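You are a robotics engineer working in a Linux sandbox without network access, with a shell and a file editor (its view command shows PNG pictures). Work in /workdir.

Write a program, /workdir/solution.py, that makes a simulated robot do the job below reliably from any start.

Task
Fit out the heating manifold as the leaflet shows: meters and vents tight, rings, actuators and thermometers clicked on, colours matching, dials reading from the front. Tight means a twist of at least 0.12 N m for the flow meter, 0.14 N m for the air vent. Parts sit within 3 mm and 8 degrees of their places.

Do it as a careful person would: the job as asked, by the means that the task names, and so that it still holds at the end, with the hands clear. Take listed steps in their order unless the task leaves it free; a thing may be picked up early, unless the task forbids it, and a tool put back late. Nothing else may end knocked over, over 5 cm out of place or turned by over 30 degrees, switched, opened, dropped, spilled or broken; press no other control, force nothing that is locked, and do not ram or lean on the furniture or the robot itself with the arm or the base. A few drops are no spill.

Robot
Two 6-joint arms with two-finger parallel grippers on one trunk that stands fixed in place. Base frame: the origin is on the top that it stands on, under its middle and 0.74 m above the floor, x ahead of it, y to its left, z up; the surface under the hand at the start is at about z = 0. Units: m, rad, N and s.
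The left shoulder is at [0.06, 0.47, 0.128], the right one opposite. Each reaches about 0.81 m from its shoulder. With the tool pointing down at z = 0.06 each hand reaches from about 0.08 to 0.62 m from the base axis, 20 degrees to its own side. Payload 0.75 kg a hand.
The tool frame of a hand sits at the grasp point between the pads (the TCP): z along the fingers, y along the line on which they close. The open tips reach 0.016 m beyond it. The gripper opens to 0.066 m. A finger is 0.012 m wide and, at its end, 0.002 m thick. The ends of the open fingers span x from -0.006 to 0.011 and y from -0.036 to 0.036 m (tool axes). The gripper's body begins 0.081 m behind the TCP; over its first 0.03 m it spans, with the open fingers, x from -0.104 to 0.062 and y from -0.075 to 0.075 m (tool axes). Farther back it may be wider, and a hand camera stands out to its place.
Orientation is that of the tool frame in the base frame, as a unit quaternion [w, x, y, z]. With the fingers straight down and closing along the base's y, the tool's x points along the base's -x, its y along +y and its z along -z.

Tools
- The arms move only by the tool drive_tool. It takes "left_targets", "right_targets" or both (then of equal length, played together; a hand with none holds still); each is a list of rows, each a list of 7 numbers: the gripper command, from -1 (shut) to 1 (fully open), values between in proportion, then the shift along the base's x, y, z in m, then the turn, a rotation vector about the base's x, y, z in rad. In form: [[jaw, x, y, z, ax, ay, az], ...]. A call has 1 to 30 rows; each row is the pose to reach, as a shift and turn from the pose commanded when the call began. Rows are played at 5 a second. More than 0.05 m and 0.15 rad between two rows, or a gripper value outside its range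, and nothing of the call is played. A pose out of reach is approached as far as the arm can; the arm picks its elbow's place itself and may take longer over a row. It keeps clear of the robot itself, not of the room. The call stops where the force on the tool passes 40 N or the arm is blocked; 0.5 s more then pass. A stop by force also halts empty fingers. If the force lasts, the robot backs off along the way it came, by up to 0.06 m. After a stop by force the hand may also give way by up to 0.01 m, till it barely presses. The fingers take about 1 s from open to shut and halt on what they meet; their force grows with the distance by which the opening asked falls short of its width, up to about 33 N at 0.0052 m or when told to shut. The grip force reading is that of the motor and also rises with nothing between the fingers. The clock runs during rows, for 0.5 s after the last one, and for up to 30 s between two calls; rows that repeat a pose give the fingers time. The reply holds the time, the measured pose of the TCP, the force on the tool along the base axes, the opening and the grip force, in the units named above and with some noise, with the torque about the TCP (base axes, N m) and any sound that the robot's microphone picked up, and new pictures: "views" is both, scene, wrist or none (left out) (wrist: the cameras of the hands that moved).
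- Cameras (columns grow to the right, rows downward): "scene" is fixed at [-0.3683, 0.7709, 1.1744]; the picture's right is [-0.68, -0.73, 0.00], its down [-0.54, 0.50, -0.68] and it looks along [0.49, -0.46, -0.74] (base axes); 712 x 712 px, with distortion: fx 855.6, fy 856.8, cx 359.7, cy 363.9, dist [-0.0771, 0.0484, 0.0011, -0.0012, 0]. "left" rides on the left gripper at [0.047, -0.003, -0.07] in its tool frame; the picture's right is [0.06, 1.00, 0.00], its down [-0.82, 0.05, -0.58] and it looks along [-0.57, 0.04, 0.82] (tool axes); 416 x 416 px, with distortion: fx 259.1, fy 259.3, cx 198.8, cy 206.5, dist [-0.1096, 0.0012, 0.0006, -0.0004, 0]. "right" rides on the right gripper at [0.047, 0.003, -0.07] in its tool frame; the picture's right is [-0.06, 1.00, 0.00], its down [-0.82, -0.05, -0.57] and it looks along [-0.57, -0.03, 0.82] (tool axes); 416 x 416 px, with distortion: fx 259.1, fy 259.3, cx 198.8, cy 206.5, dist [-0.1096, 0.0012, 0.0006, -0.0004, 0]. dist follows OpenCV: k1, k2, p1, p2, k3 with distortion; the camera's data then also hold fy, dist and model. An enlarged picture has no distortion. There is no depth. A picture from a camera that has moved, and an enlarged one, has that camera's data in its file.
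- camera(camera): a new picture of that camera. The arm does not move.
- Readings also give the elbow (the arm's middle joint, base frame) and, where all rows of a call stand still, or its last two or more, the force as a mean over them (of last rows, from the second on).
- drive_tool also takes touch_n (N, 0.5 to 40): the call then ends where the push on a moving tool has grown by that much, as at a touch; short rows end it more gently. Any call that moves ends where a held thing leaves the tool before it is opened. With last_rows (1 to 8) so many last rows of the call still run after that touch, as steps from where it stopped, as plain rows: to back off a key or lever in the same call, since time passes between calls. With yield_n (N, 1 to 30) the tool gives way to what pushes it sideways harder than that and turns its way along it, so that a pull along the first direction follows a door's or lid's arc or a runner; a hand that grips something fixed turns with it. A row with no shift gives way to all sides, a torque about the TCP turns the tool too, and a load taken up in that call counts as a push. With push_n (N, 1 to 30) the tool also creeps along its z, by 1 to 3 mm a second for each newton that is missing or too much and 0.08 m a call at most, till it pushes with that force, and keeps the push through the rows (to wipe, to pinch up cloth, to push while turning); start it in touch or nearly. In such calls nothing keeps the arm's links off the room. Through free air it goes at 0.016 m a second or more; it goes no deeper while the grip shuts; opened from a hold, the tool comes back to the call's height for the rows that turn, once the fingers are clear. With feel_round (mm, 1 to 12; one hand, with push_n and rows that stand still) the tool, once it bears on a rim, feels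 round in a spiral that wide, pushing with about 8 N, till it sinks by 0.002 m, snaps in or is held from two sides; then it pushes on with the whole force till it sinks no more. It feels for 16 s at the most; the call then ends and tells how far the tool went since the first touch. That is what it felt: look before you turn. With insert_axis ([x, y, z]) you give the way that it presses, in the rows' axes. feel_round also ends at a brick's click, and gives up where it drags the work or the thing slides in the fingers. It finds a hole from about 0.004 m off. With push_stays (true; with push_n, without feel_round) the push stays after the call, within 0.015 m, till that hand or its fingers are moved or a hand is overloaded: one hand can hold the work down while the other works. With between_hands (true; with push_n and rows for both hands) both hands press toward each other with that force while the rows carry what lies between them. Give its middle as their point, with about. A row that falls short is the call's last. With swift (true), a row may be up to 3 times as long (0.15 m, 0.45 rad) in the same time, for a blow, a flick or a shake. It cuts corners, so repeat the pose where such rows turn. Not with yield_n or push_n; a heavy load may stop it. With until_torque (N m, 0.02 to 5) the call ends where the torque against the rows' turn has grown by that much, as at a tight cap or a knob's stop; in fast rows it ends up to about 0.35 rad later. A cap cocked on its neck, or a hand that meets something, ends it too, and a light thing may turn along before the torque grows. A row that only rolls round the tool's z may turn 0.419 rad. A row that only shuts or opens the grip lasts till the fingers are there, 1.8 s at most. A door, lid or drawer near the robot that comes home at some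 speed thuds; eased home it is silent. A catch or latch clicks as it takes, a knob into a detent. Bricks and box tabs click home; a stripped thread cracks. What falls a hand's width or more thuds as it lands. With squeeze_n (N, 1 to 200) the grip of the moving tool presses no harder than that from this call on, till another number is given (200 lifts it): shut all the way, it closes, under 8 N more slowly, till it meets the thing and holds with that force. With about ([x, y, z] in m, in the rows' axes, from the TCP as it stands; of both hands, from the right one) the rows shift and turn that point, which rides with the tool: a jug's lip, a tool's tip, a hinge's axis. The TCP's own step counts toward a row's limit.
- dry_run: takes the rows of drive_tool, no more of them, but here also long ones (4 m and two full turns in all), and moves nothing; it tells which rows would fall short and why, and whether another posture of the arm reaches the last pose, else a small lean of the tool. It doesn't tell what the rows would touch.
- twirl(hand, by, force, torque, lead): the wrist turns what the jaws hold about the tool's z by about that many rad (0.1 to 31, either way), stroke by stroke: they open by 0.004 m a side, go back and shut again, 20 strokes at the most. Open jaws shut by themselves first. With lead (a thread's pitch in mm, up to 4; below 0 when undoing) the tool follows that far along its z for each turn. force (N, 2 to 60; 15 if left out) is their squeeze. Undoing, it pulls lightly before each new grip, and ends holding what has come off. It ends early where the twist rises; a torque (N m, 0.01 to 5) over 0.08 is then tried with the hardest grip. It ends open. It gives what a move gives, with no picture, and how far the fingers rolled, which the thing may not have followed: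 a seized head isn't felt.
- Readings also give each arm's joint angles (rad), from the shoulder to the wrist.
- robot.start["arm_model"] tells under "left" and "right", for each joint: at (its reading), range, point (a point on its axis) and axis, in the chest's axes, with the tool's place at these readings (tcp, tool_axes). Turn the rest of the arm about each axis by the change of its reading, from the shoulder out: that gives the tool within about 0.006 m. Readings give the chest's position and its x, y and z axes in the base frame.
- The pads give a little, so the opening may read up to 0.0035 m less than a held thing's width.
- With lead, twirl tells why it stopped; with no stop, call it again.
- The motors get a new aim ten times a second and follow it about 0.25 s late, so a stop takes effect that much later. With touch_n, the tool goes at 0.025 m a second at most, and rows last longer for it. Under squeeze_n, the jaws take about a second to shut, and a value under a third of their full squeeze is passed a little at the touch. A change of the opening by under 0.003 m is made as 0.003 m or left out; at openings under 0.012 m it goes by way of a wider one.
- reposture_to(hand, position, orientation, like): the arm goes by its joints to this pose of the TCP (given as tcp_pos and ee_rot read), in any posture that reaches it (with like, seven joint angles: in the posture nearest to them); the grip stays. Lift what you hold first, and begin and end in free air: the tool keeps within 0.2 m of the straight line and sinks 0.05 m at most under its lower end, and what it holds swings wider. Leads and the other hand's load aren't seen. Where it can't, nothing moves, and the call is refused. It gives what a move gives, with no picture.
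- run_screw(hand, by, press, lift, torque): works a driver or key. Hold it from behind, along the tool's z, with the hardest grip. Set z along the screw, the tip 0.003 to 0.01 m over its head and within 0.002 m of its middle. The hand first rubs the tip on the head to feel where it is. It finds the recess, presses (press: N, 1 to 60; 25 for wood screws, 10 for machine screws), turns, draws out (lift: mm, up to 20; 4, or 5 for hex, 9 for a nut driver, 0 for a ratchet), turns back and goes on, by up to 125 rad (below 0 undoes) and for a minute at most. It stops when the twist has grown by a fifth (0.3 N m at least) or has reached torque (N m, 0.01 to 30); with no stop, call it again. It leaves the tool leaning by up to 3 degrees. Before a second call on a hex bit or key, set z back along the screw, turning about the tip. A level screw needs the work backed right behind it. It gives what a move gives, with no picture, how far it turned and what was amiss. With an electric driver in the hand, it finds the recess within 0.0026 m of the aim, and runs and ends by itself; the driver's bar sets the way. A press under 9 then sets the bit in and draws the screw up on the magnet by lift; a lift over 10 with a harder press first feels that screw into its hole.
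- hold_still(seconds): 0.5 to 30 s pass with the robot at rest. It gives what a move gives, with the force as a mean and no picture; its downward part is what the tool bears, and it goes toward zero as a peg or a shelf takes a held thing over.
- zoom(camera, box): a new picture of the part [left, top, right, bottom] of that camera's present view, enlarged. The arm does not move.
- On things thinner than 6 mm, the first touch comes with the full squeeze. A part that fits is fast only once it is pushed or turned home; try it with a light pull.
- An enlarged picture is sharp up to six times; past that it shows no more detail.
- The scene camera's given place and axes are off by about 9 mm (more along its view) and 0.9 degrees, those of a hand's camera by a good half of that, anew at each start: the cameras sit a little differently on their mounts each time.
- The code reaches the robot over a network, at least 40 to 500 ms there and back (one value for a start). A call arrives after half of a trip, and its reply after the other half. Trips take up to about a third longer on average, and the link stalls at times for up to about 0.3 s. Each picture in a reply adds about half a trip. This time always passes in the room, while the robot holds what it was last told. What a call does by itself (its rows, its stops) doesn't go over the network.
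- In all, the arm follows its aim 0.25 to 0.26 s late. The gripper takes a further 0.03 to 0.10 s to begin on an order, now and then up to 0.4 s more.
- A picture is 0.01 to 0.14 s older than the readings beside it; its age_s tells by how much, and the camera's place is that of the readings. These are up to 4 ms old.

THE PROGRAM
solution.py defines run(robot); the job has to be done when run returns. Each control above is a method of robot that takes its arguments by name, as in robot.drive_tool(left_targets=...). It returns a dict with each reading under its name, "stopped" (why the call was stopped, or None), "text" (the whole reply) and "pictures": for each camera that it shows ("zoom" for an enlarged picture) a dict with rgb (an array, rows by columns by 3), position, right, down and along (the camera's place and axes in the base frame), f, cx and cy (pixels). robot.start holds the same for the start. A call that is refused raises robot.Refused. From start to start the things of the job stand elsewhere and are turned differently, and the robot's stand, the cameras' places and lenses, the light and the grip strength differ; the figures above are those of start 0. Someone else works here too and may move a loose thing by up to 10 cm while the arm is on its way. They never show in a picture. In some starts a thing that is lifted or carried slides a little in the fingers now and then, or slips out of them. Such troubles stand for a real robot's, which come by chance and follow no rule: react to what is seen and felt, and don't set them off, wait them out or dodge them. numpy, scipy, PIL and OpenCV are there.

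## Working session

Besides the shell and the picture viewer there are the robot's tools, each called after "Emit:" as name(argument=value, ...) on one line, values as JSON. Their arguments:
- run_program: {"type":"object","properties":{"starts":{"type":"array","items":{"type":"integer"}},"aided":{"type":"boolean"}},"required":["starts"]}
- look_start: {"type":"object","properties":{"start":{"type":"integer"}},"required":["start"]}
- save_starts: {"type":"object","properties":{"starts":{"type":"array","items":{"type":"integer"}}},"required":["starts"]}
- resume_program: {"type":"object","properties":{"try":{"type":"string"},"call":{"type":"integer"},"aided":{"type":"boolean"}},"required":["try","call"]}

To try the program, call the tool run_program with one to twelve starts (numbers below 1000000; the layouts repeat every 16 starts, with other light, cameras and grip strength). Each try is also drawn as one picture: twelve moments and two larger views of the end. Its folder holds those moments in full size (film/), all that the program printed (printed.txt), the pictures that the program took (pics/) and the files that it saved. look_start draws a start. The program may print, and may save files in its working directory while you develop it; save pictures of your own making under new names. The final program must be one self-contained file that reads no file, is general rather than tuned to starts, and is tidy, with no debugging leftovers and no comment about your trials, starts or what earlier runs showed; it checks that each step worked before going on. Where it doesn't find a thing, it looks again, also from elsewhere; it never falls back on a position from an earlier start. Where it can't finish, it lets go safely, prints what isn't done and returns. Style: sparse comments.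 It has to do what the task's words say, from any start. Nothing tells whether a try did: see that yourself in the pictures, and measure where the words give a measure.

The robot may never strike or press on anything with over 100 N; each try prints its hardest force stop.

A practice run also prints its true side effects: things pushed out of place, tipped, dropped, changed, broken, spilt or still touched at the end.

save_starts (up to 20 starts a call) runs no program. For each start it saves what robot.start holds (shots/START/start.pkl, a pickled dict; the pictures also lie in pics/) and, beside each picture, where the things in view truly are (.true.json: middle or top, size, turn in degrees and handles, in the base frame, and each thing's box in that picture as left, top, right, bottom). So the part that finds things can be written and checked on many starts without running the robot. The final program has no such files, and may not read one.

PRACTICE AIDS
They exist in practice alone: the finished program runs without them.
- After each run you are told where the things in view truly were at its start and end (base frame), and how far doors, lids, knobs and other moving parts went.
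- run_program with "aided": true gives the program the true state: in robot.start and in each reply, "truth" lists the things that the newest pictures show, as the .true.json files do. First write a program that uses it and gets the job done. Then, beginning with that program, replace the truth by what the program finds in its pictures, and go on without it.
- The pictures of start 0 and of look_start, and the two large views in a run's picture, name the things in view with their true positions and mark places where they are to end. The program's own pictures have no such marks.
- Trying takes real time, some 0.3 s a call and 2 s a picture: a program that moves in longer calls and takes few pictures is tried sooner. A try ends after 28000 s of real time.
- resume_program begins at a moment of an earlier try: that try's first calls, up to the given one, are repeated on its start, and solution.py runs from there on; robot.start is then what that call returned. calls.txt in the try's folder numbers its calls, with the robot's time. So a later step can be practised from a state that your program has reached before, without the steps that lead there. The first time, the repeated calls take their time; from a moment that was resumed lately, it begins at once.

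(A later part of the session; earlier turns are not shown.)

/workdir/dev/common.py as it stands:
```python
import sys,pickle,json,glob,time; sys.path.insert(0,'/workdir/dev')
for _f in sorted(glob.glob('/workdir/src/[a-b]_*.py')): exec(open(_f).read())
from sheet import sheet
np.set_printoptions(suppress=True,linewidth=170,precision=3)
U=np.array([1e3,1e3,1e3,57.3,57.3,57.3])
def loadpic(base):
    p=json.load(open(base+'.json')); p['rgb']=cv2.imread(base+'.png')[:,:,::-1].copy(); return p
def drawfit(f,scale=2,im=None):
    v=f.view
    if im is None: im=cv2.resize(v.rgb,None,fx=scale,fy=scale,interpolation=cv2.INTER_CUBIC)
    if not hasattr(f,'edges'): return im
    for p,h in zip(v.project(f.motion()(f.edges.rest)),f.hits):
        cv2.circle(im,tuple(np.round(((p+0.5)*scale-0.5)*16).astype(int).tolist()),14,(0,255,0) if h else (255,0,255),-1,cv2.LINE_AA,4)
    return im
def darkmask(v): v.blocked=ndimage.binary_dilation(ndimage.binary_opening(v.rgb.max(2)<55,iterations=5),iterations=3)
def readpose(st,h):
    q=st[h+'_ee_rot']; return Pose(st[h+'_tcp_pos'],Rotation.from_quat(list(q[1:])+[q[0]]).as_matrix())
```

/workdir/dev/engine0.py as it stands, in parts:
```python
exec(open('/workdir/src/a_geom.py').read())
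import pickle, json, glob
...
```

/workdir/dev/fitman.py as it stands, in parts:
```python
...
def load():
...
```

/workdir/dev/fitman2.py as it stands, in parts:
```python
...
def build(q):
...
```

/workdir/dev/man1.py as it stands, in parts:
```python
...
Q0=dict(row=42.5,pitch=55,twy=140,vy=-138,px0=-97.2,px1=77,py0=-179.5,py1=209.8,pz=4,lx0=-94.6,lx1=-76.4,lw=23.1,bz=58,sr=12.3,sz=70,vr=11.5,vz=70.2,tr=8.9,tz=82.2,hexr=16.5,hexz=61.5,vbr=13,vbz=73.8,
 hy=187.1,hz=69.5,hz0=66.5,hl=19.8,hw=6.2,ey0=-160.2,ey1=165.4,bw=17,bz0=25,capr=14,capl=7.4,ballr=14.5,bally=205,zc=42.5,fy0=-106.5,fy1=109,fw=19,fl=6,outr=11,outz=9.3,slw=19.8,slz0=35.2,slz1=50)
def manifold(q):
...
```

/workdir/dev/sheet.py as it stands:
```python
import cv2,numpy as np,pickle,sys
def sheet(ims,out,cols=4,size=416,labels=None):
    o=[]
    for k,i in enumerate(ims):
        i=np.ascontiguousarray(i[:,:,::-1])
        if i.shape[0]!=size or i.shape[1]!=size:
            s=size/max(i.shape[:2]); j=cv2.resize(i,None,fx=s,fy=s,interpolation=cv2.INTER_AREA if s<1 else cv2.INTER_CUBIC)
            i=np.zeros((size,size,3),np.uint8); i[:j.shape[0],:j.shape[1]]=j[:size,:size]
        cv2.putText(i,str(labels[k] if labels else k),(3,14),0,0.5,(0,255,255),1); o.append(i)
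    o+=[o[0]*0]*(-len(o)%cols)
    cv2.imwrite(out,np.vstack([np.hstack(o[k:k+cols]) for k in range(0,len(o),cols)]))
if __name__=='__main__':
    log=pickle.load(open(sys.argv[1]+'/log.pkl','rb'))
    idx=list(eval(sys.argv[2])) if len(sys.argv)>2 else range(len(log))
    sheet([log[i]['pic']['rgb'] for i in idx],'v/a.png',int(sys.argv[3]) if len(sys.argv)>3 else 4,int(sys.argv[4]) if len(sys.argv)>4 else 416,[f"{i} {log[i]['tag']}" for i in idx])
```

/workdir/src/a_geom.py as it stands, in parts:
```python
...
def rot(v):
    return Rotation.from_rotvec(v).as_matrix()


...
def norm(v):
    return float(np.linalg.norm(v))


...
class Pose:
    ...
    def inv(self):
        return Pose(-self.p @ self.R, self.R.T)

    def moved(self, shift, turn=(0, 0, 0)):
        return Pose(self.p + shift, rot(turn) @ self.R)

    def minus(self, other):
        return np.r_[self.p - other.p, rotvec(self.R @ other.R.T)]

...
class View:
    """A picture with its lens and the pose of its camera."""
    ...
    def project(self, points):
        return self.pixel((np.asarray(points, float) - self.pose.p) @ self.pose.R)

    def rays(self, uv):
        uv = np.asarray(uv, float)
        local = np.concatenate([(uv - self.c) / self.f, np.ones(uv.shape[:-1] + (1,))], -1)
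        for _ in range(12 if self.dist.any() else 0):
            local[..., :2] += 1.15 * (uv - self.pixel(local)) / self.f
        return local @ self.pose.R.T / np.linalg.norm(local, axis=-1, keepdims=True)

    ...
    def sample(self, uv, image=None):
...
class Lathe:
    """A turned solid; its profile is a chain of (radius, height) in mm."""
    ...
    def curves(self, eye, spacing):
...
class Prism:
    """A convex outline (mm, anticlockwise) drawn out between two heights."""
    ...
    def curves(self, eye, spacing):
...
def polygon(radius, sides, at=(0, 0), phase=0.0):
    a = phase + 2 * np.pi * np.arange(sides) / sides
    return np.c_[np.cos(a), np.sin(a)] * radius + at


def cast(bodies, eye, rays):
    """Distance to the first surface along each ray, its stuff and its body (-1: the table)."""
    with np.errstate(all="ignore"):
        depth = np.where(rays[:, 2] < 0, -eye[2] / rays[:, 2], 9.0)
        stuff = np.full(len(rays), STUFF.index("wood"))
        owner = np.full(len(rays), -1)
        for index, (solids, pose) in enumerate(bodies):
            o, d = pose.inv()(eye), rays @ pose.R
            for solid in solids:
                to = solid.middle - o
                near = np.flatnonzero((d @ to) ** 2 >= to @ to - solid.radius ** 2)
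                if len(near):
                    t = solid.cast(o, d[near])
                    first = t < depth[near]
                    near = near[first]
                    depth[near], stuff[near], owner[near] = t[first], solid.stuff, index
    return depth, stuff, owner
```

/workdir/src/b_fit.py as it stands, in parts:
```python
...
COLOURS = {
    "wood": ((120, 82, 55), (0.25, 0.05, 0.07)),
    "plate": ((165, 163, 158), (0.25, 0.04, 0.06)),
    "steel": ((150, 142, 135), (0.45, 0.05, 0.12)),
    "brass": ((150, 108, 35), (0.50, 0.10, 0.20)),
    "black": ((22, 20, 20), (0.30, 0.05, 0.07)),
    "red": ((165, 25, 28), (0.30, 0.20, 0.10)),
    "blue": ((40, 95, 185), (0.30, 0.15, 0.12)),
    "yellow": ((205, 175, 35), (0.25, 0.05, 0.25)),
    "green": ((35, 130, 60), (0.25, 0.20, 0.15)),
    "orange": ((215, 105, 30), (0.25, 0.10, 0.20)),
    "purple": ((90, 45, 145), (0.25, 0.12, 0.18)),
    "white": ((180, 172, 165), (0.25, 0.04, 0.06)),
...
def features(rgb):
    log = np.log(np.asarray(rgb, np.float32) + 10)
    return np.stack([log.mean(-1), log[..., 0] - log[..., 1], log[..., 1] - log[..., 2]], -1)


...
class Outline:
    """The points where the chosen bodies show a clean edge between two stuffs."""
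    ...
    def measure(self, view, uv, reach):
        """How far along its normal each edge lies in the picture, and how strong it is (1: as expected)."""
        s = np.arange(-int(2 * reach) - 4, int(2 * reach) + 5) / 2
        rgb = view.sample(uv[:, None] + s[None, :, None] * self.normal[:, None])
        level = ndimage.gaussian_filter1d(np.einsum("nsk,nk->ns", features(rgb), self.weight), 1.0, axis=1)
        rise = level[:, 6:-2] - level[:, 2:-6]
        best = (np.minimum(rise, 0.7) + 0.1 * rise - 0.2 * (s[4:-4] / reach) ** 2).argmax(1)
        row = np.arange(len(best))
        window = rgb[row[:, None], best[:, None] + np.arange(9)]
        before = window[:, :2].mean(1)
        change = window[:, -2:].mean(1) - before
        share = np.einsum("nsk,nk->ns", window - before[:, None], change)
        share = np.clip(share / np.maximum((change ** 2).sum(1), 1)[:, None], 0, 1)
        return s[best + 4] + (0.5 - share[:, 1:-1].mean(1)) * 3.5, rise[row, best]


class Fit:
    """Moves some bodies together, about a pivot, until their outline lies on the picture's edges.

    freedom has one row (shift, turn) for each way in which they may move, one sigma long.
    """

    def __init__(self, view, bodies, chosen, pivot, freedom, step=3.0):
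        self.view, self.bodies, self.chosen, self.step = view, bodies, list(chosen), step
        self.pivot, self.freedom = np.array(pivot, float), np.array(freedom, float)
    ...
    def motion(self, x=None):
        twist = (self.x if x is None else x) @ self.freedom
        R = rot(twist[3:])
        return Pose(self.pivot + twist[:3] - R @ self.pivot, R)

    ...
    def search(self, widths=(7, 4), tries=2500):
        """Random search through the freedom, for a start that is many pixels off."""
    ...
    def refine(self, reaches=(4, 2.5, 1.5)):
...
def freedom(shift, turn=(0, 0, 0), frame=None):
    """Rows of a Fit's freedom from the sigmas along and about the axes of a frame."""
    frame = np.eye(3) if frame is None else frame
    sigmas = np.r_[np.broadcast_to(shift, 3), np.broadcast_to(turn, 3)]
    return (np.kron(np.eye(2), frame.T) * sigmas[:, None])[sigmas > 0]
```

```bash
cd /workdir
cat > dev/t4.py <<'E'
exec(open('/workdir/dev/common.py').read()); exec(open('dev/man1.py').read())
S=manifold(Q0); MP=pickle.load(open('dev/manposes.pkl','rb'))
for s in (13,8,15):
    log=pickle.load(open(f'runs/005_start{s}/log.pkl','rb')); M=Pose(*MP[s]); M=Pose([M.p[0],M.p[1],0],rot([0,0,M.yaw])); out={}; ims=[]
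    t=time.time()
    for i,e in enumerate(log):
        if e['tag'] not in('m','small'): continue
        v=View(e['pic']); darkmask(v)
        f=Fit(v,[(S,M)],[0],v.pose.p,freedom(.008,.035),step=3).search((12,8,4),3000).refine((4,3,2,1.5))
        c=f.motion().inv()*v.pose; out[i]=(c.p,c.R,f.count,f.share)
        if s==13 and i%2: print(i,e['cam'],e['tag'],f.count,round(f.share,2),(c.minus(v.given)*U).round(1))
        if i%12==3: ims.append(drawfit(f))
    print(s,time.time()-t,np.percentile([o[3] for o in out.values()],[0,5,25,50]))
    pickle.dump(out,open(f'dev/camposes{s}.pkl','wb'))
    if s==13: sheet(ims[:9],'v/a.png',3,520)
E
python3 dev/t4.py
```

```text
3 left m 555 0.77 [-0.4 10.7  6.9 -0.1  0.6 -0.5]
5 left m 441 0.7 [-2.   6.3  7.8 -0.   1.  -0.4]
7 left m 305 0.7 [-3.5 10.2  6.4 -0.2  0.5 -0.4]
9 left small 288 0.67 [-4.2  9.8  7.  -0.1  0.3 -0.4]
11 left small 323 0.68 [-5.7  9.9  5.  -0.4 -0.2 -0.3]
13 left m 469 0.72 [-3.   7.2  7.9  0.2  1.  -0.3]
15 left m 346 0.81 [-5.8  7.3  7.4  0.2  0.4 -0.2]
17 left m 349 0.75 [-2.5  5.8  7.8  0.1  1.2 -0.3]
19 left small 481 0.81 [-1.6  6.6  7.6 -0.1  1.3 -0.5]
21 left small 364 0.77 [-1.7  7.   6.8 -0.2  1.2 -0.4]
23 left m 550 0.78 [-1.  11.   6.7 -0.2  0.4 -0.4]
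25 left m 382 0.81 [-4.4  6.1  7.3  0.1  0.8 -0.3]
27 left m 485 0.81 [-3.3  7.1  7.8  0.2  0.9 -0.3]
29 left small 490 0.81 [-3.5  6.8  7.7  0.2  0.9 -0.3]
31 left small 472 0.78 [-3.   7.   7.7  0.2  1.  -0.3]
33 left m 339 0.71 [-3.   6.1  7.9  0.1  1.1 -0.4]
35 left m 516 0.83 [-3.   7.9  7.5  0.2  0.8 -0.2]
37 left m 567 0.75 [-2.3  8.   7.9  0.1  1.  -0.3]
39 left small 554 0.72 [-2.8  7.7  7.9  0.2  0.9 -0.2]
41 left small 557 0.74 [-2.2  8.1  7.9  0.1  1.  -0.3]
43 left m 575 0.72 [-4.4  9.5  7.1  0.   0.4 -0.3]
45 left m 395 0.7 [-3.9  9.3  5.9 -0.2  0.6 -0.3]
47 left m 360 0.77 [-5.6  8.   5.4 -0.1  0.6 -0.2]
49 left small 296 0.76 [-5.2  7.8  4.7 -0.1  0.5 -0.3]
51 left small 330 0.72 [-6.9  7.7  5.5  0.1  0.2 -0.1]
53 left m 744 0.76 [-5.3  9.7  5.4 -0.   0.2 -0.2]
55 left m 397 0.7 [-4.3  9.2  5.6 -0.2  0.5 -0.3]
57 left m 319 0.78 [-2.9  6.8  7.8 -0.   0.6 -0.5]
59 left small 308 0.79 [-2.5  7.   8.  -0.1  0.7 -0.5]
61 left small 325 0.82 [-3.1  6.8  7.6 -0.1  0.5 -0.5]
69 right m 440 0.62 [ 5.2 -4.5  7.1  0.9  4.2  3.2]
71 right m 353 0.66 [ 5.9 -3.2  5.1  1.6  4.3  3.7]
73 right m 491 0.73 [ 7.9 -7.4  9.1 -0.2  4.2  3.7]
75 right small 210 0.72 [ 5.  -4.6  6.4  1.4  3.9  2.7]
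77 right small 265 0.72 [ 5.3 -5.2  6.9  1.2  4.1  2.7]
79 right m 340 0.71 [ 6.2 -2.1  3.   1.6  4.5  4. ]
81 right m 459 0.74 [ 7.2 -7.   7.6  0.4  4.2  3.2]
83 right m 108 0.71 [-4.  -4.   5.4  1.4  1.4  2.8]
85 right small 376 0.76 [ 6.4 -4.7  6.4  1.1  4.1  3.8]
87 right small 392 0.74 [ 6.8 -5.2  6.7  1.   4.1  3.8]
89 right m 116 0.53 [ 3.9 -0.   7.3  3.8  1.4  3.1]
91 right m 317 0.66 [  6.7 -10.3  10.3   0.5   4.3   4.6]
93 right m 572 0.81 [12.8 -5.4  6.2  1.   4.6  5.6]
95 right small 511 0.68 [ 9.5 -6.9  8.6  0.   4.4  4.3]
97 right small 529 0.69 [ 9.8 -6.7  8.8 -0.1  4.3  4.4]
99 right m 251 0.67 [ 5.7 -1.9  1.9  2.6  3.7  2.9]
101 right m 300 0.67 [ 4.3 -1.5  3.   2.6  3.5  3.1]
103 right m 207 0.53 [ 0.5 -4.6  6.5  0.6  3.5  2.6]
105 right small 380 0.85 [ 6.1 -8.2  8.2  0.1  4.3  3.1]
107 right small 406 0.81 [ 6.  -8.4  8.1 -0.   4.2  3.1]
109 right m 362 0.74 [ 6.8 -6.7  7.4  0.6  4.2  3.7]
111 right m 330 0.65 [ 4.9 -2.7  3.6  2.   4.   2.9]
113 right m 394 0.71 [ 5.5 -3.5  4.5  1.6  3.9  2.9]
115 right small 98 0.68 [ 1.  -3.   7.3  1.8  3.6  2.9]
117 right small 130 0.7 [ 1.7 -4.2  6.9  1.8  3.6  3.2]
119 right m 328 0.81 [ 8.9 -8.6  8.3  0.9  3.9  5.1]
121 right m 321 0.66 [ 5.6 -2.   3.2  1.6  4.3  3. ]
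123 right m 330 0.72 [ 5.6 -4.3  6.6  1.1  4.   3.3]
125 right small 403 0.71 [ 6.8 -4.1  5.1  1.7  4.1  3.9]
127 right small 418 0.75 [ 7.4 -4.1  5.1  1.7  4.3  3.9]
13 24.282729148864746 [0.527 0.658 0.703 0.743]
8 24.130112409591675 [0.462 0.589 0.672 0.739]
15 22.603265047073364 [0.479 0.562 0.655 0.717]
```

View /workdir/v/a.png

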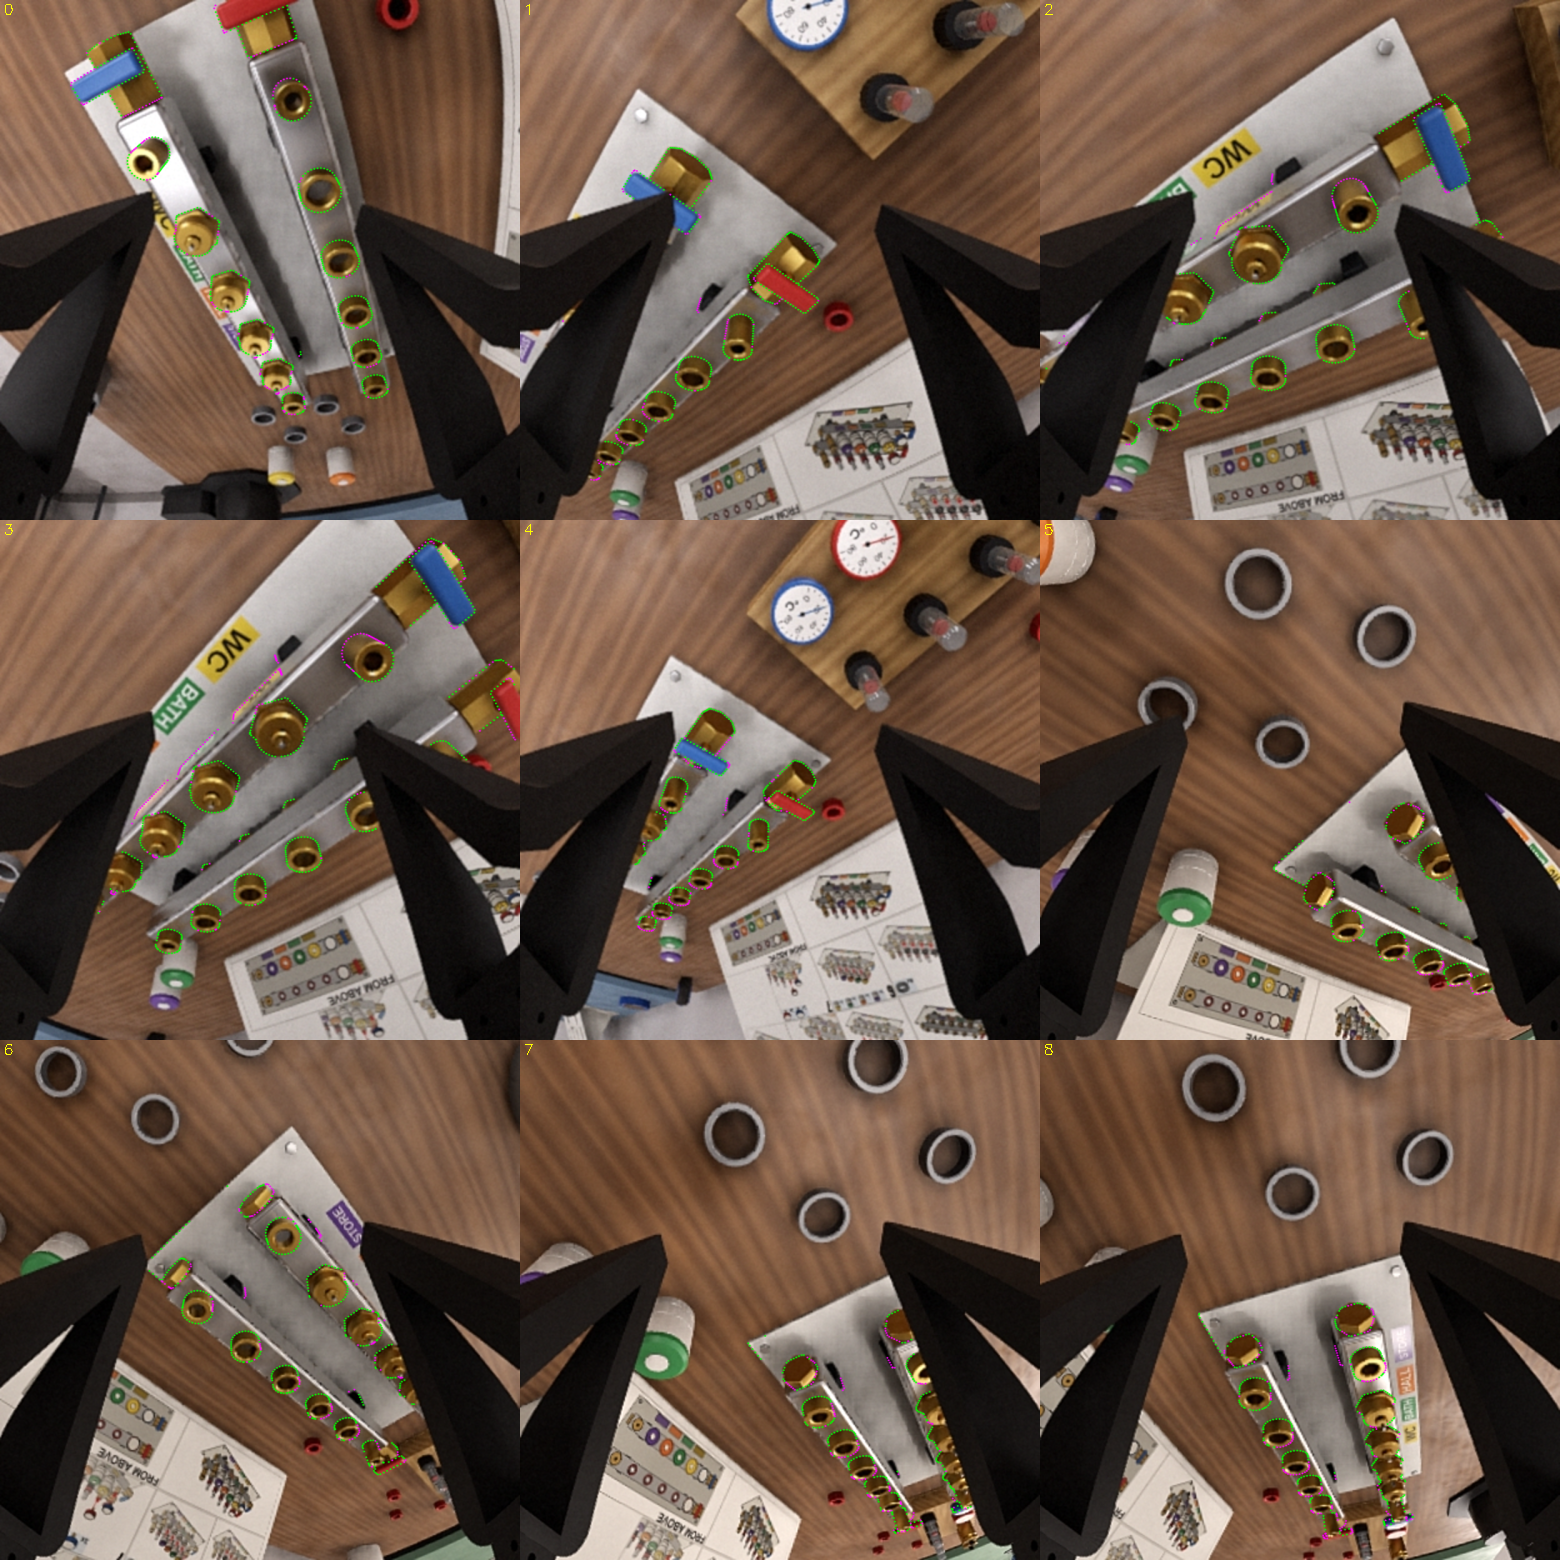

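```bash
cd /workdir; python3 - <<'E'
s=open('src/a_geom.py').read()
s=s.replace("depth = np.where(rays[:, 2] < 0, -eye[2] / rays[:, 2], 9.0)","depth = np.full(len(rays), 9.0)")
open('src/a_geom.py','w').write(s)
E
cat > dev/fitgen.py <<'E'
def fitparams(V,build,P0,fixed,Ws=(3,2,1.5),psig=2.0,camsig=(.01,.05)):
    """V: list of views (each own pose correction); build(q)-> solids (in view.M pose)."""
    q=dict(P0); names=[k for k in q if k not in fixed]; n=len(names)
    for W in Ws:
        S=build(q); Ss=[build({**q,k:q[k]+1e-3}) for k in names]
        data=[]
        # derivative of a surface point: nearest raw point on fine sampling
        from scipy.spatial import cKDTree
        for v in V:
            E=Outline(v,[(S,v.M)]+getattr(v,'extra',[]),[0],3.0)
            if len(E)<10: continue
            uv=v.project(E.points); off,st=E.measure(v,uv,W); trust=np.clip((st-0.15)/0.25,0,1)
            eye=v.M.inv()(v.pose.p); L=v.M.inv()(E.points); J=np.zeros((len(E),n+6))
            raw=lambda s,sp: np.concatenate([p for p,t in s.curves(eye,sp)] or [np.zeros((0,3))])
            sps=[3.0*norm(eye-s.middle)/v.f[0] for s in S]
            R0=[raw(s,sp) for s,sp in zip(S,sps)]; allp=np.concatenate(R0); idx=cKDTree(allp).query(L)[1]
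            sig=lambda s: s.profile.tobytes()+s.at.tobytes() if hasattr(s,'profile') else np.array(s.rims).tobytes()
            for k,S2 in enumerate(Ss):
                D=[]
                for s,s2,sp,r0 in zip(S,S2,sps,R0):
                    if sig(s)==sig(s2): D.append(r0*0); continue
                    r2=raw(s2,sp); D.append(r2-r0 if len(r2)==len(r0) else r0*0)
                J[:,k]=((v.project(v.M(L+np.concatenate(D)[idx]))-uv)*E.normal).sum(1)/1e-3
            p0=v.pose
            for k in range(6):
                e=np.zeros(6); e[k]=1e-6; v.pose=p0.moved(e[:3],e[3:]); J[:,n+k]=((v.project(E.points)-uv)*E.normal).sum(1)/1e-6
            v.pose=p0; data.append([v,J,off,trust,np.zeros(6)]); v.E=E; v.off=off; v.st=st
        x=np.zeros(n); pc=np.diag([1/camsig[0]**2]*3+[1/camsig[1]**2]*3)
        for it in range(10):
            A=np.eye(n)/psig**2; b=np.zeros(n); c=max(W*0.7**it,0.5); T=[]
            for v,J,r,tr,y in data:
                w=tr/(1+((r-J@np.r_[x,y])/c)**2)**2; H=J.T@(J*w[:,None]); g=J.T@(w*r)
                Hi=np.linalg.inv(H[n:,n:]+pc); A+=H[:n,:n]-H[:n,n:]@Hi@H[n:,:n]; b+=g[:n]-H[:n,n:]@Hi@g[n:]; T.append((Hi,H[n:,:n],g[n:]))
            x=np.linalg.solve(A,b)
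            for d,(Hi,Hc,g) in zip(data,T): d[4]=Hi@(g-Hc@x)
        for k,nm in enumerate(names): q[nm]+=x[k]
        for v,J,r,tr,y in data: v.pose=v.pose.moved(y[:3],y[3:])
        r=np.concatenate([d[2][d[3]>0.5] for d in data]); print(W,len(r),'med',np.median(np.abs(r)).round(3))
    sd=np.sqrt(np.diag(np.linalg.inv(A)))
    print(', '.join(f'{k}={q[k]:.2f}'+('?' if sd[j]>0.3 else '') for j,k in enumerate(names)))
    return q
def colourstats(V):
    C={}; Pn={}
    for v in V:
        if not hasattr(v,'E'): continue
        E=v.E; uv=v.project(E.points)
        for side,sg in enumerate((-1,1)):
            c=v.sample(uv+sg*1.6*E.normal)
            for m in np.unique(E.stuff[side]): C.setdefault(m,[]).append(c[E.stuff[side]==m])
        for a,b,o,s in zip(*E.stuff,v.off,v.st): Pn.setdefault((min(a,b),max(a,b)),[]).append((o if a<b else -o,s))
    for m,c in sorted(C.items()):
        c=np.concatenate(c); f=features(c); med=np.median(f,0)
        l=med[0]+np.array([2*med[1]+med[2],-med[1]+med[2],-med[1]-2*med[2]])/3
        print(STUFF[m],len(c),(np.exp(l)-10).round(0),((np.percentile(f,84,0)-np.percentile(f,16,0))/2).round(2))
    for (a,b),x in sorted(Pn.items()):
        x=np.array(x)
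        if len(x)>100: print(STUFF[a],STUFF[b],len(x),'off',np.percentile(x[:,0],[16,50,84]).round(2),'strength',np.percentile(x[:,1],[10,50,90]).round(2))
E
cat > dev/t5.py <<'E'
exec(open('/workdir/dev/common.py').read()); exec(open('dev/man1.py').read()); exec(open('dev/fitgen.py').read())
S=manifold(Q0); MP=pickle.load(open('dev/manposes.pkl','rb')); V=[]
for s in (13,8,15):
    log=pickle.load(open(f'runs/005_start{s}/log.pkl','rb')); M=Pose(*MP[s]); M=Pose([M.p[0],M.p[1],0],rot([0,0,M.yaw])); cp=pickle.load(open(f'dev/camposes{s}.pkl','rb'))
    for i,e in enumerate(log):
        if e['tag']!='m' or cp[i][2]<300 or i%2: continue
        v=View(e['pic']); darkmask(v); v.pose=Pose(*cp[i][:2]); v.M=M
        f=Fit(v,[(S,M)],[0],v.pose.p,freedom(.003,.01),step=3).refine((4,3,2,1.5)); v.pose=f.motion().inv()*v.pose; V.append(v)
print(len(V))
q=fitparams(V,manifold,Q0,['pitch','pz'],Ws=(3,2,1.5)); pickle.dump(q,open('dev/manq.pkl','wb'))
colourstats(V)
E
time python3 dev/t5.py
```

```text
90
3 56420 med 0.359
2 54803 med 0.22
1.5 53259 med 0.197
row=42.52, twy=140.09, vy=-138.04, px0=-97.64, px1=77.55, py0=-179.74, py1=210.26, lx0=-94.26, lx1=-76.76, lw=22.78, bz=57.99, sr=12.06, sz=70.29, vr=11.31, vz=69.93, tr=8.49, tz=82.68, hexr=16.27, hexz=60.90, vbr=12.79, vbz=73.69, hy=187.25, hz=70.85, hz0=65.53, hl=19.23, hw=5.62, ey0=-158.97, ey1=163.91, bw=17.50, bz0=25.14, capr=14.23, capl=8.75, ballr=14.57, bally=204.61, zc=42.28, fy0=-111.19, fy1=113.00, fw=19.29, fl=6.93, outr=10.12, outz=8.51, slw=19.95, slz0=34.17?, slz1=49.99?
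wood 18432 [101.  74.  54.] [0.29 0.07 0.11]
plate 27200 [183. 175. 165.] [0.23 0.04 0.04]
steel 31281 [113. 100.  87.] [0.31 0.06 0.09]
brass 42227 [111.  82.  40.] [0.37 0.07 0.15]
black 1993 [31. 29. 27.] [0.45 0.06 0.08]
red 2783 [167.  53.  44.] [0.26 0.17 0.11]
blue 2452 [ 67.  94. 145.] [0.27 0.13 0.11]
yellow 2242 [191. 170.  85.] [0.18 0.03 0.24]
green 2358 [ 81. 124.  83.] [0.34 0.23 0.17]
orange 2213 [188. 116.  70.] [0.23 0.16 0.24]
purple 2393 [107.  83. 126.] [0.28 0.12 0.23]
wood plate 11464 off [-0.16 -0.01  0.21] strength [0.36 0.51 0.65]
wood brass 5162 off [-0.45 -0.03  0.72] strength [0.15 0.29 0.51]
wood red 1315 off [-0.33 -0.02  0.33] strength [0.18 0.28 0.37]
wood blue 491 off [-0.53 -0.15  0.13] strength [0.15 0.35 0.47]
plate brass 5301 off [-0.34  0.    0.35] strength [0.25 0.44 0.6 ]
plate black 1979 off [-0.31 -0.    0.33] strength [0.36 0.54 0.73]
plate red 335 off [-0.29  0.13  0.65] strength [0.18 0.3  0.4 ]
plate blue 900 off [-0.2   0.25  0.67] strength [0.24 0.37 0.48]
plate yellow 1835 off [-0.06  0.13  0.87] strength [0.15 0.3  0.42]
plate green 1915 off [-0.32 -0.05  0.18] strength [0.12 0.33 0.45]
plate orange 1715 off [-0.25 -0.08  0.17] strength [0.18 0.39 0.49]
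plate purple 1756 off [-0.2  -0.01  0.22] strength [0.16 0.31 0.45]
steel brass 29426 off [-0.4   0.01  0.51] strength [0.21 0.4  0.58]
steel yellow 371 off [-0.56 -0.01  0.62] strength [0.03 0.11 0.19]
steel green 380 off [-0.21  0.25  0.93] strength [0.02 0.06 0.2 ]
steel orange 459 off [-0.5  -0.07  0.26] strength [0.04 0.12 0.24]
steel purple 609 off [-0.67 -0.19  0.28] strength [0.01 0.05 0.2 ]
brass red 1116 off [-0.23  0.07  0.38] strength [0.26 0.33 0.4 ]
brass blue 1052 off [-0.46 -0.15  0.15] strength [0.27 0.34 0.41]
real	0m25.415s
user	0m26.022s
sys	0m0.336s
```

```bash
cd /workdir; python3 - <<'E'
s=open('src/b_fit.py').read()
old=s[s.index("        s = np.arange(-int(2 * reach)"):s.index("class Fit:")]
new='''        s = np.arange(-int(2 * reach) - 5, int(2 * reach) + 6) / 2
        rgb = view.sample(uv[:, None] + s[None, :, None] * self.normal[:, None])
        level = ndimage.gaussian_filter1d(np.einsum("nsk,nk->ns", features(rgb), self.weight), 1.0, axis=1)
        rise = level[:, 8:-2] - level[:, 2:-8]
        best = (np.minimum(rise, 0.9) + 0.1 * rise - 0.2 * (s[5:-5] / reach) ** 2).argmax(1)
        row = np.arange(len(best))
        window = rgb[row[:, None], best[:, None] + np.arange(11)]
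        before = window[:, :2].mean(1)
        change = window[:, -2:].mean(1) - before
        share = np.einsum("nsk,nk->ns", window - before[:, None], change)
        share = np.clip(share / np.maximum((change ** 2).sum(1), 1)[:, None], 0, 1)
        return s[best + 5] + (0.5 - share[:, 1:-1].mean(1)) * 4.5, rise[row, best]


'''
s=s.replace(old,new)
s=s.replace('gap=1.6','gap=2.0')
for a,b in {'"wood": ((120, 82, 55), (0.25, 0.05, 0.07))':'"wood": ((108, 76, 53), (0.30, 0.05, 0.08))','((165, 163, 158), (0.25, 0.04, 0.06))':'((180, 174, 166), (0.28, 0.04, 0.05))','((150, 142, 135), (0.45, 0.05, 0.12))':'((125, 115, 105), (0.45, 0.06, 0.10))',
'((150, 108, 35), (0.50, 0.10, 0.20))':'((125, 90, 36), (0.45, 0.08, 0.16))','((165, 25, 28), (0.30, 0.20, 0.10))':'((165, 38, 35), (0.30, 0.18, 0.11))','((40, 95, 185), (0.30, 0.15, 0.12))':'((55, 95, 160), (0.30, 0.14, 0.12))',
'((205, 175, 35), (0.25, 0.05, 0.25))':'((200, 172, 55), (0.25, 0.05, 0.25))','((35, 130, 60), (0.25, 0.20, 0.15))':'((55, 125, 68), (0.30, 0.20, 0.16))','((215, 105, 30), (0.25, 0.10, 0.20))':'((205, 110, 48), (0.25, 0.13, 0.22))','((90, 45, 145), (0.25, 0.12, 0.18))':'((98, 62, 135), (0.28, 0.12, 0.20))','((22, 20, 20), (0.30, 0.05, 0.07))':'((25, 23, 22), (0.35, 0.06, 0.08))'}.items():
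    assert a in s; s=s.replace(a,b)
open('src/b_fit.py','w').write(s)
E
cat > dev/man1.py <<'E'
SIDE=np.array([[1,0,0],[0,0,-1],[0,1,0.]])
Q0=dict(row=42.5,pitch=55,twy=140,vy=-138,px0=-97.5,px1=77.5,py0=-179.8,py1=210.2,pz=4,lx0=-94.4,lx1=-76.6,lw=23,bz=58,sr=12.1,sz=70.1,vr=11.4,vz=70,tr=8.6,tz=82.4,hexr=16.3,hexz=61,vbr=12.9,vbz=73.8,
 hy=187.2,hz=70.7,hz0=65.5,hl=19.4,hw=5.7,ey0=-159.5,ey1=164.5,bw=17.5,bz0=25,capr=14.2,capl=8.3,ballr=14.6,bally=204.8,zc=42.3,fy0=-111.2,fy1=113,fw=19.3,fl=7,outr=10.2,outz=8.5)
def manifold(q):
    g=type('o',(),q); S=[box('plate',g.px0,g.px1,g.py0,g.py1,0,g.pz)]
    for k,c in enumerate(('yellow','green','orange','purple')):
        y=(1.5-k)*g.pitch
        S.append(box(c,g.lx0,g.lx1,y-g.lw,y+g.lw,g.pz,g.pz+0.2))
        S.append(Lathe('brass',[(g.sr,g.bz),(g.sr,g.sz-.8),(g.sr-.8,g.sz),(0,g.sz)],(g.row,y)))
        S.append(Prism('brass',polygon(g.hexr,6,(-g.row,y)),g.bz,g.hexz))
        S.append(Lathe('brass',[(g.vbr,g.hexz),(g.vbr,g.vbz-1.5),(g.vbr-1.5,g.vbz),(5,g.vbz),(5,78),(1.5,79),(1.5,84),(0,84)],(-g.row,y)))
        for x in(-g.row,g.row): S.append(Prism('brass',polygon(g.outr,6,(x,y)),g.outz,g.bz0))
    for x,c in((-g.row,'blue'),(g.row,'red')):
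        sec=[(x-g.bw,g.bz0+2),(x-g.bw+2,g.bz0),(x+g.bw-2,g.bz0),(x+g.bw,g.bz0+2),(x+g.bw,g.bz-2),(x+g.bw-2,g.bz),(x-g.bw+2,g.bz),(x-g.bw,g.bz-2)]
        S.append(Prism('steel',sec,-g.ey1,-g.ey0,SIDE,False))
        S.append(Lathe('brass',[(g.vr,g.bz),(g.vr,g.vz-.8),(g.vr-.8,g.vz),(0,g.vz)],(x,g.vy)))
        S.append(Lathe('brass',[(g.tr,g.bz),(g.tr,g.tz-.6),(g.tr-.6,g.tz),(0,g.tz)],(x,g.twy)))
        S.append(box(c,x-g.hl,x+g.hl,g.hy-g.hw,g.hy+g.hw,g.hz0,g.hz))
        S.append(Prism('brass',polygon(g.capr,6,(x,g.zc)),-g.ey0,-g.ey0+g.capl,SIDE))
        S.append(Prism('brass',polygon(g.ballr,8,(x,g.zc)),-g.bally,-g.ey1,SIDE))
        for y in(g.fy0,g.fy1): S.append(box('black',x-g.fw,x+g.fw,y-g.fl,y+g.fl,g.pz,g.bz0))
    return S
E
python3 dev/t5.py | grep -v '^[a-z]* [0-9]* \[' ; sed -i 's/if s==13 and i%2: print/if 0: print/' dev/t4.py; python3 dev/t4.py
cat > dev/t6.py <<'E'
exec(open('/workdir/dev/common.py').read())
from scipy.optimize import least_squares
J6=[0,1,3,4,5,6]
def fk(am,q,chest=np.array([0,0,.128])):
    T=Pose(); ax=[];pt=[]
    for j in J6:
        a=np.array(am['axis'][j]);p=np.array(am['point'][j]); ax.append(T.R@a); pt.append(T(p)+chest)
        R=rot(a*(q[j]-am['at'][j])); T=T*Pose(p-R@p,R)
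    return Pose(chest)*T*Pose(am['tcp'],np.array(am['tool_axes']).T),np.array(ax),np.array(pt)
for s in (13,8,15):
    log=pickle.load(open(f'runs/005_start{s}/log.pkl','rb')); cp=pickle.load(open(f'dev/camposes{s}.pkl','rb')); st=pickle.load(open(f'runs/005_start{s}/start.pkl','rb'))
    for h in('left','right'):
        A=[];b=[];W=[];qs=[];dq=[];prev=None;tags=[];fke=[]
        for i,e in enumerate(log):
            if e['cam']!=h or i not in cp: continue
            q=np.array(e['state'][h+'_joint angles']); T,ax,pt=fk(st['arm_model'][h],q); rd=readpose(e['state'],h); fke.append(T.minus(rd)*U)
            d=q-prev if prev is not None else q*0; prev=q
            if cp[i][2]<350: continue
            v=View(e['pic']); c=Pose(*cp[i][:2]); err=c.minus(v.given); P=v.given.p
            Jq=np.r_[np.cross(ax,P-pt).T,ax.T]
            mount=np.kron(np.eye(2),rd.R)
            base=np.r_[np.c_[np.eye(3),np.cross(np.eye(3),P-pt[0]).T],np.c_[np.zeros((3,3)),np.eye(3)]]
            lev=[np.cross(ax[j],pt[5]-pt[j])[2] for j in range(6)]; lev2=[np.cross(ax[j],pt[2]-pt[j])[2] for j in range(6)]
            grav=np.c_[Jq[:,1]*lev[1],Jq[:,1]*lev2[1],Jq[:,2]*lev[2],Jq[:,4]*lev[4]]/0.3
            A.append(np.c_[Jq,mount,base,grav,Jq*np.sign(d[J6])]); b.append(err); tags.append(i)
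        A=np.array(A);b=np.array(b)
        # residual judged at a point 0.12 ahead of the camera and as rotation
        print(s,h,len(b),'fk err',np.abs(fke).max(0).round(1))
        for name,cols in(('off+mount',range(12)),('+base',range(18)),('+grav',range(22)),('+lash',range(28))):
            cols=list(cols); sig=np.r_[[.04]*6,[.004]*3,[.007]*3,[.005,.005,.005,.005,.005,.01],[.02]*4,[.01]*6][cols]
            w=1/np.array([.001]*3+[.005]*3); X=(A[:,:,cols]*w[None,:,None]).reshape(-1,len(cols)); y=(b*w).ravel()
            x=np.linalg.solve(X.T@X+np.diag(1/sig**2),X.T@y); r=b-A[:,:,cols]@x
            print('  ',name,(r.std(0)*U).round(2))
        print('   off',(x[:6]*57.3).round(1),'mount',(x[6:12]*U).round(1),'base',(x[12:18]*U).round(1),'\n   grav',(x[18:22]*57.3).round(2),'lash',(x[22:]*57.3).round(2))
E
python3 dev/t6.py
```

```text
90
3 62893 med 0.293
2 61724 med 0.26
1.5 61121 med 0.245
row=42.49, twy=140.17, vy=-137.99, px0=-97.53, px1=77.38, py0=-179.55, py1=210.18, lx0=-94.19, lx1=-76.63, lw=22.83, bz=57.86, sr=12.12, sz=65.43, vr=11.36, vz=69.78, tr=8.54, tz=82.63, hexr=16.37, hexz=60.83, vbr=12.78, vbz=73.71, hy=187.34, hz=71.06, hz0=65.40, hl=19.09, hw=5.55, ey0=-158.64, ey1=163.81, bw=17.50?, bz0=25.16, capr=14.18, capl=9.07, ballr=14.71, bally=204.82, zc=42.25, fy0=-111.16, fy1=113.06, fw=19.36, fl=6.97, outr=10.30, outz=8.49
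wood plate 11235 off [-0.21 -0.01  0.2 ] strength [0.55 0.76 0.93]
wood brass 4169 off [-0.52  0.15  1.23] strength [0.3  0.61 1.01]
wood red 1291 off [-0.35 -0.02  0.44] strength [0.37 0.54 0.7 ]
wood blue 489 off [-0.53 -0.14  0.21] strength [0.25 0.63 0.83]
plate brass 5330 off [-0.32  0.01  0.4 ] strength [0.42 0.71 0.92]
plate black 1882 off [-0.3   0.03  0.34] strength [0.5  0.73 0.97]
plate red 315 off [-0.62  0.14  0.62] strength [0.35 0.55 0.68]
plate blue 877 off [-0.39  0.14  0.65] strength [0.46 0.67 0.84]
plate yellow 1793 off [-0.02  0.3   1.14] strength [0.32 0.6  0.86]
plate green 1881 off [-0.37 -0.07  0.15] strength [0.25 0.58 0.81]
plate orange 1649 off [-0.3  -0.06  0.16] strength [0.34 0.66 0.85]
plate purple 1708 off [-0.2  -0.01  0.21] strength [0.33 0.6  0.86]
steel brass 28831 off [-0.54 -0.    0.61] strength [0.41 0.7  0.93]
brass red 1124 off [-0.33  0.08  0.44] strength [0.52 0.63 0.73]
brass blue 1054 off [-0.52 -0.16  0.14] strength [0.47 0.63 0.75]
13 25.2450590133667 [0.635 0.719 0.782 0.833]
8 26.095834732055664 [0.589 0.698 0.795 0.842]
15 24.569552659988403 [0.598 0.723 0.794 0.83 ]
13 left 56 fk err [0.7 0.5 0.6 0.1 0.1 0.1]
   off+mount [0.93 0.56 0.76 0.09 0.12 0.04]
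   +base [0.39 0.24 0.35 0.07 0.09 0.04]
   +grav [0.39 0.23 0.35 0.07 0.09 0.04]
   +lash [0.39 0.22 0.34 0.07 0.09 0.04]
   off [-0.5 -0.4  0.2  0.6  0.1 -0.9] mount [ 2.4 -3.1 -5.8 -0.3  0.3  0.1] base [-0.8  5.3  1.4  0.   0.2  0. ] 
   grav [ 0.08 -0.12 -0.23  0.02] lash [-0.01  0.01  0.01 -0.   -0.01 -0.01]
13 right 47 fk err [0.5 0.5 0.6 0.2 0.1 0.2]
   off+mount [0.94 0.86 0.67 0.1  0.1  0.04]
   +base [0.4  0.31 0.42 0.06 0.08 0.04]
   +grav [0.4  0.31 0.42 0.06 0.08 0.04]
   +lash [0.41 0.3  0.42 0.06 0.08 0.04]
   off [-0.9  0.1  0.6  4.1  1.3 -4.8] mount [-1.2 -0.  -2.   0.2 -0.3 -0.1] base [ 7.8 -1.6  4.3  0.3 -0.1 -0.1] 
   grav [-0.04  0.01  0.18  0.05] lash [0.   0.   0.   0.   0.01 0.01]
8 left 56 fk err [0.6 0.7 0.7 0.2 0.2 0.1]
   off+mount [1.9  1.18 0.62 0.11 0.11 0.04]
   +base [0.43 0.26 0.34 0.06 0.1  0.04]
   +grav [0.44 0.26 0.34 0.06 0.1  0.04]
   +lash [0.43 0.26 0.34 0.07 0.1  0.04]
   off [ 0.2  0.1 -0.  -1.7 -0.4  1.7] mount [ 0.5 -0.8 -5.9 -0.7  0.2 -0. ] base [-4.8 -7.9  0.3  0.3 -0.2 -0. ] 
   grav [ 0.01 -0.02 -0.14  0.09] lash [ 0.01  0.01  0.01  0.01 -0.    0.01]
8 right 47 fk err [0.8 0.7 0.7 0.2 0.2 0.2]
   off+mount [0.95 0.71 1.17 0.08 0.13 0.05]
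   +base [0.3  0.29 0.45 0.08 0.07 0.05]
   +grav [0.3  0.28 0.45 0.08 0.07 0.05]
   +lash [0.29 0.27 0.45 0.08 0.07 0.05]
   off [ 1.6  0.5  0.1 -3.7 -0.9 -4.6] mount [ 0.6 -2.7 -4.   0.1  0.4 -0.1] base [ 0.3 -7.7  6.3 -0.2 -0.1  0.1] 
   grav [-0.08  0.13  0.17 -0.01] lash [-0.01  0.01  0.02 -0.    0.02  0.01]
15 left 56 fk err [0.9 0.5 0.9 0.1 0.2 0.1]
   off+mount [3.71 1.76 2.15 0.12 0.28 0.09]
   +base [0.37 0.27 0.36 0.06 0.1  0.04]
   +grav [0.36 0.26 0.37 0.06 0.1  0.05]
   +lash [0.36 0.26 0.36 0.06 0.1  0.04]
   off [ 0.1  0.1  0.  -1.8  0.7 -2.6] mount [-8.1 -2.4  2.3 -0.  -0.   0.1] base [ 1.4 20.8 -0.4  0.1 -0.  -0. ] 
   grav [-0.3   0.25  0.24 -0.19] lash [ 0.  0.  0.  0.  0. -0.]
15 right 46 fk err [0.7 0.6 0.8 0.2 0.1 0.2]
   off+mount [2.44 1.32 2.87 0.08 0.26 0.1 ]
   +base [0.37 0.42 0.47 0.07 0.08 0.05]
   +grav [0.37 0.42 0.48 0.07 0.08 0.05]
   +lash [0.37 0.42 0.48 0.07 0.08 0.05]
   off [ 0.1  0.2 -0.1  1.1 -1.5  2.5] mount [ 1.4 -3.9 -5.9 -0.2 -0.2  0.1] base [ 2.7 19.1  6.2  0.2  0.1  0. ] 
   grav [-0.04  0.04 -0.13 -0.1 ] lash [0.   0.01 0.01 0.   0.02 0.02]
```

```bash
cd /workdir
python3 - <<'E'
exec(open('/workdir/dev/common.py').read())
log=pickle.load(open('runs/005_start13/log.pkl','rb'))
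ims=[];lab=[]
for e in log:
    if e['tag']=='jaw' and e['cam']=='left': ims.append((255*(e['pic']['rgb']/255.)**0.5).astype(np.uint8)); lab.append(str(e['state']['left_gripper_width']))
sheet(ims,'v/a.png',3,520,lab)
E
```

```text
(no output)
```

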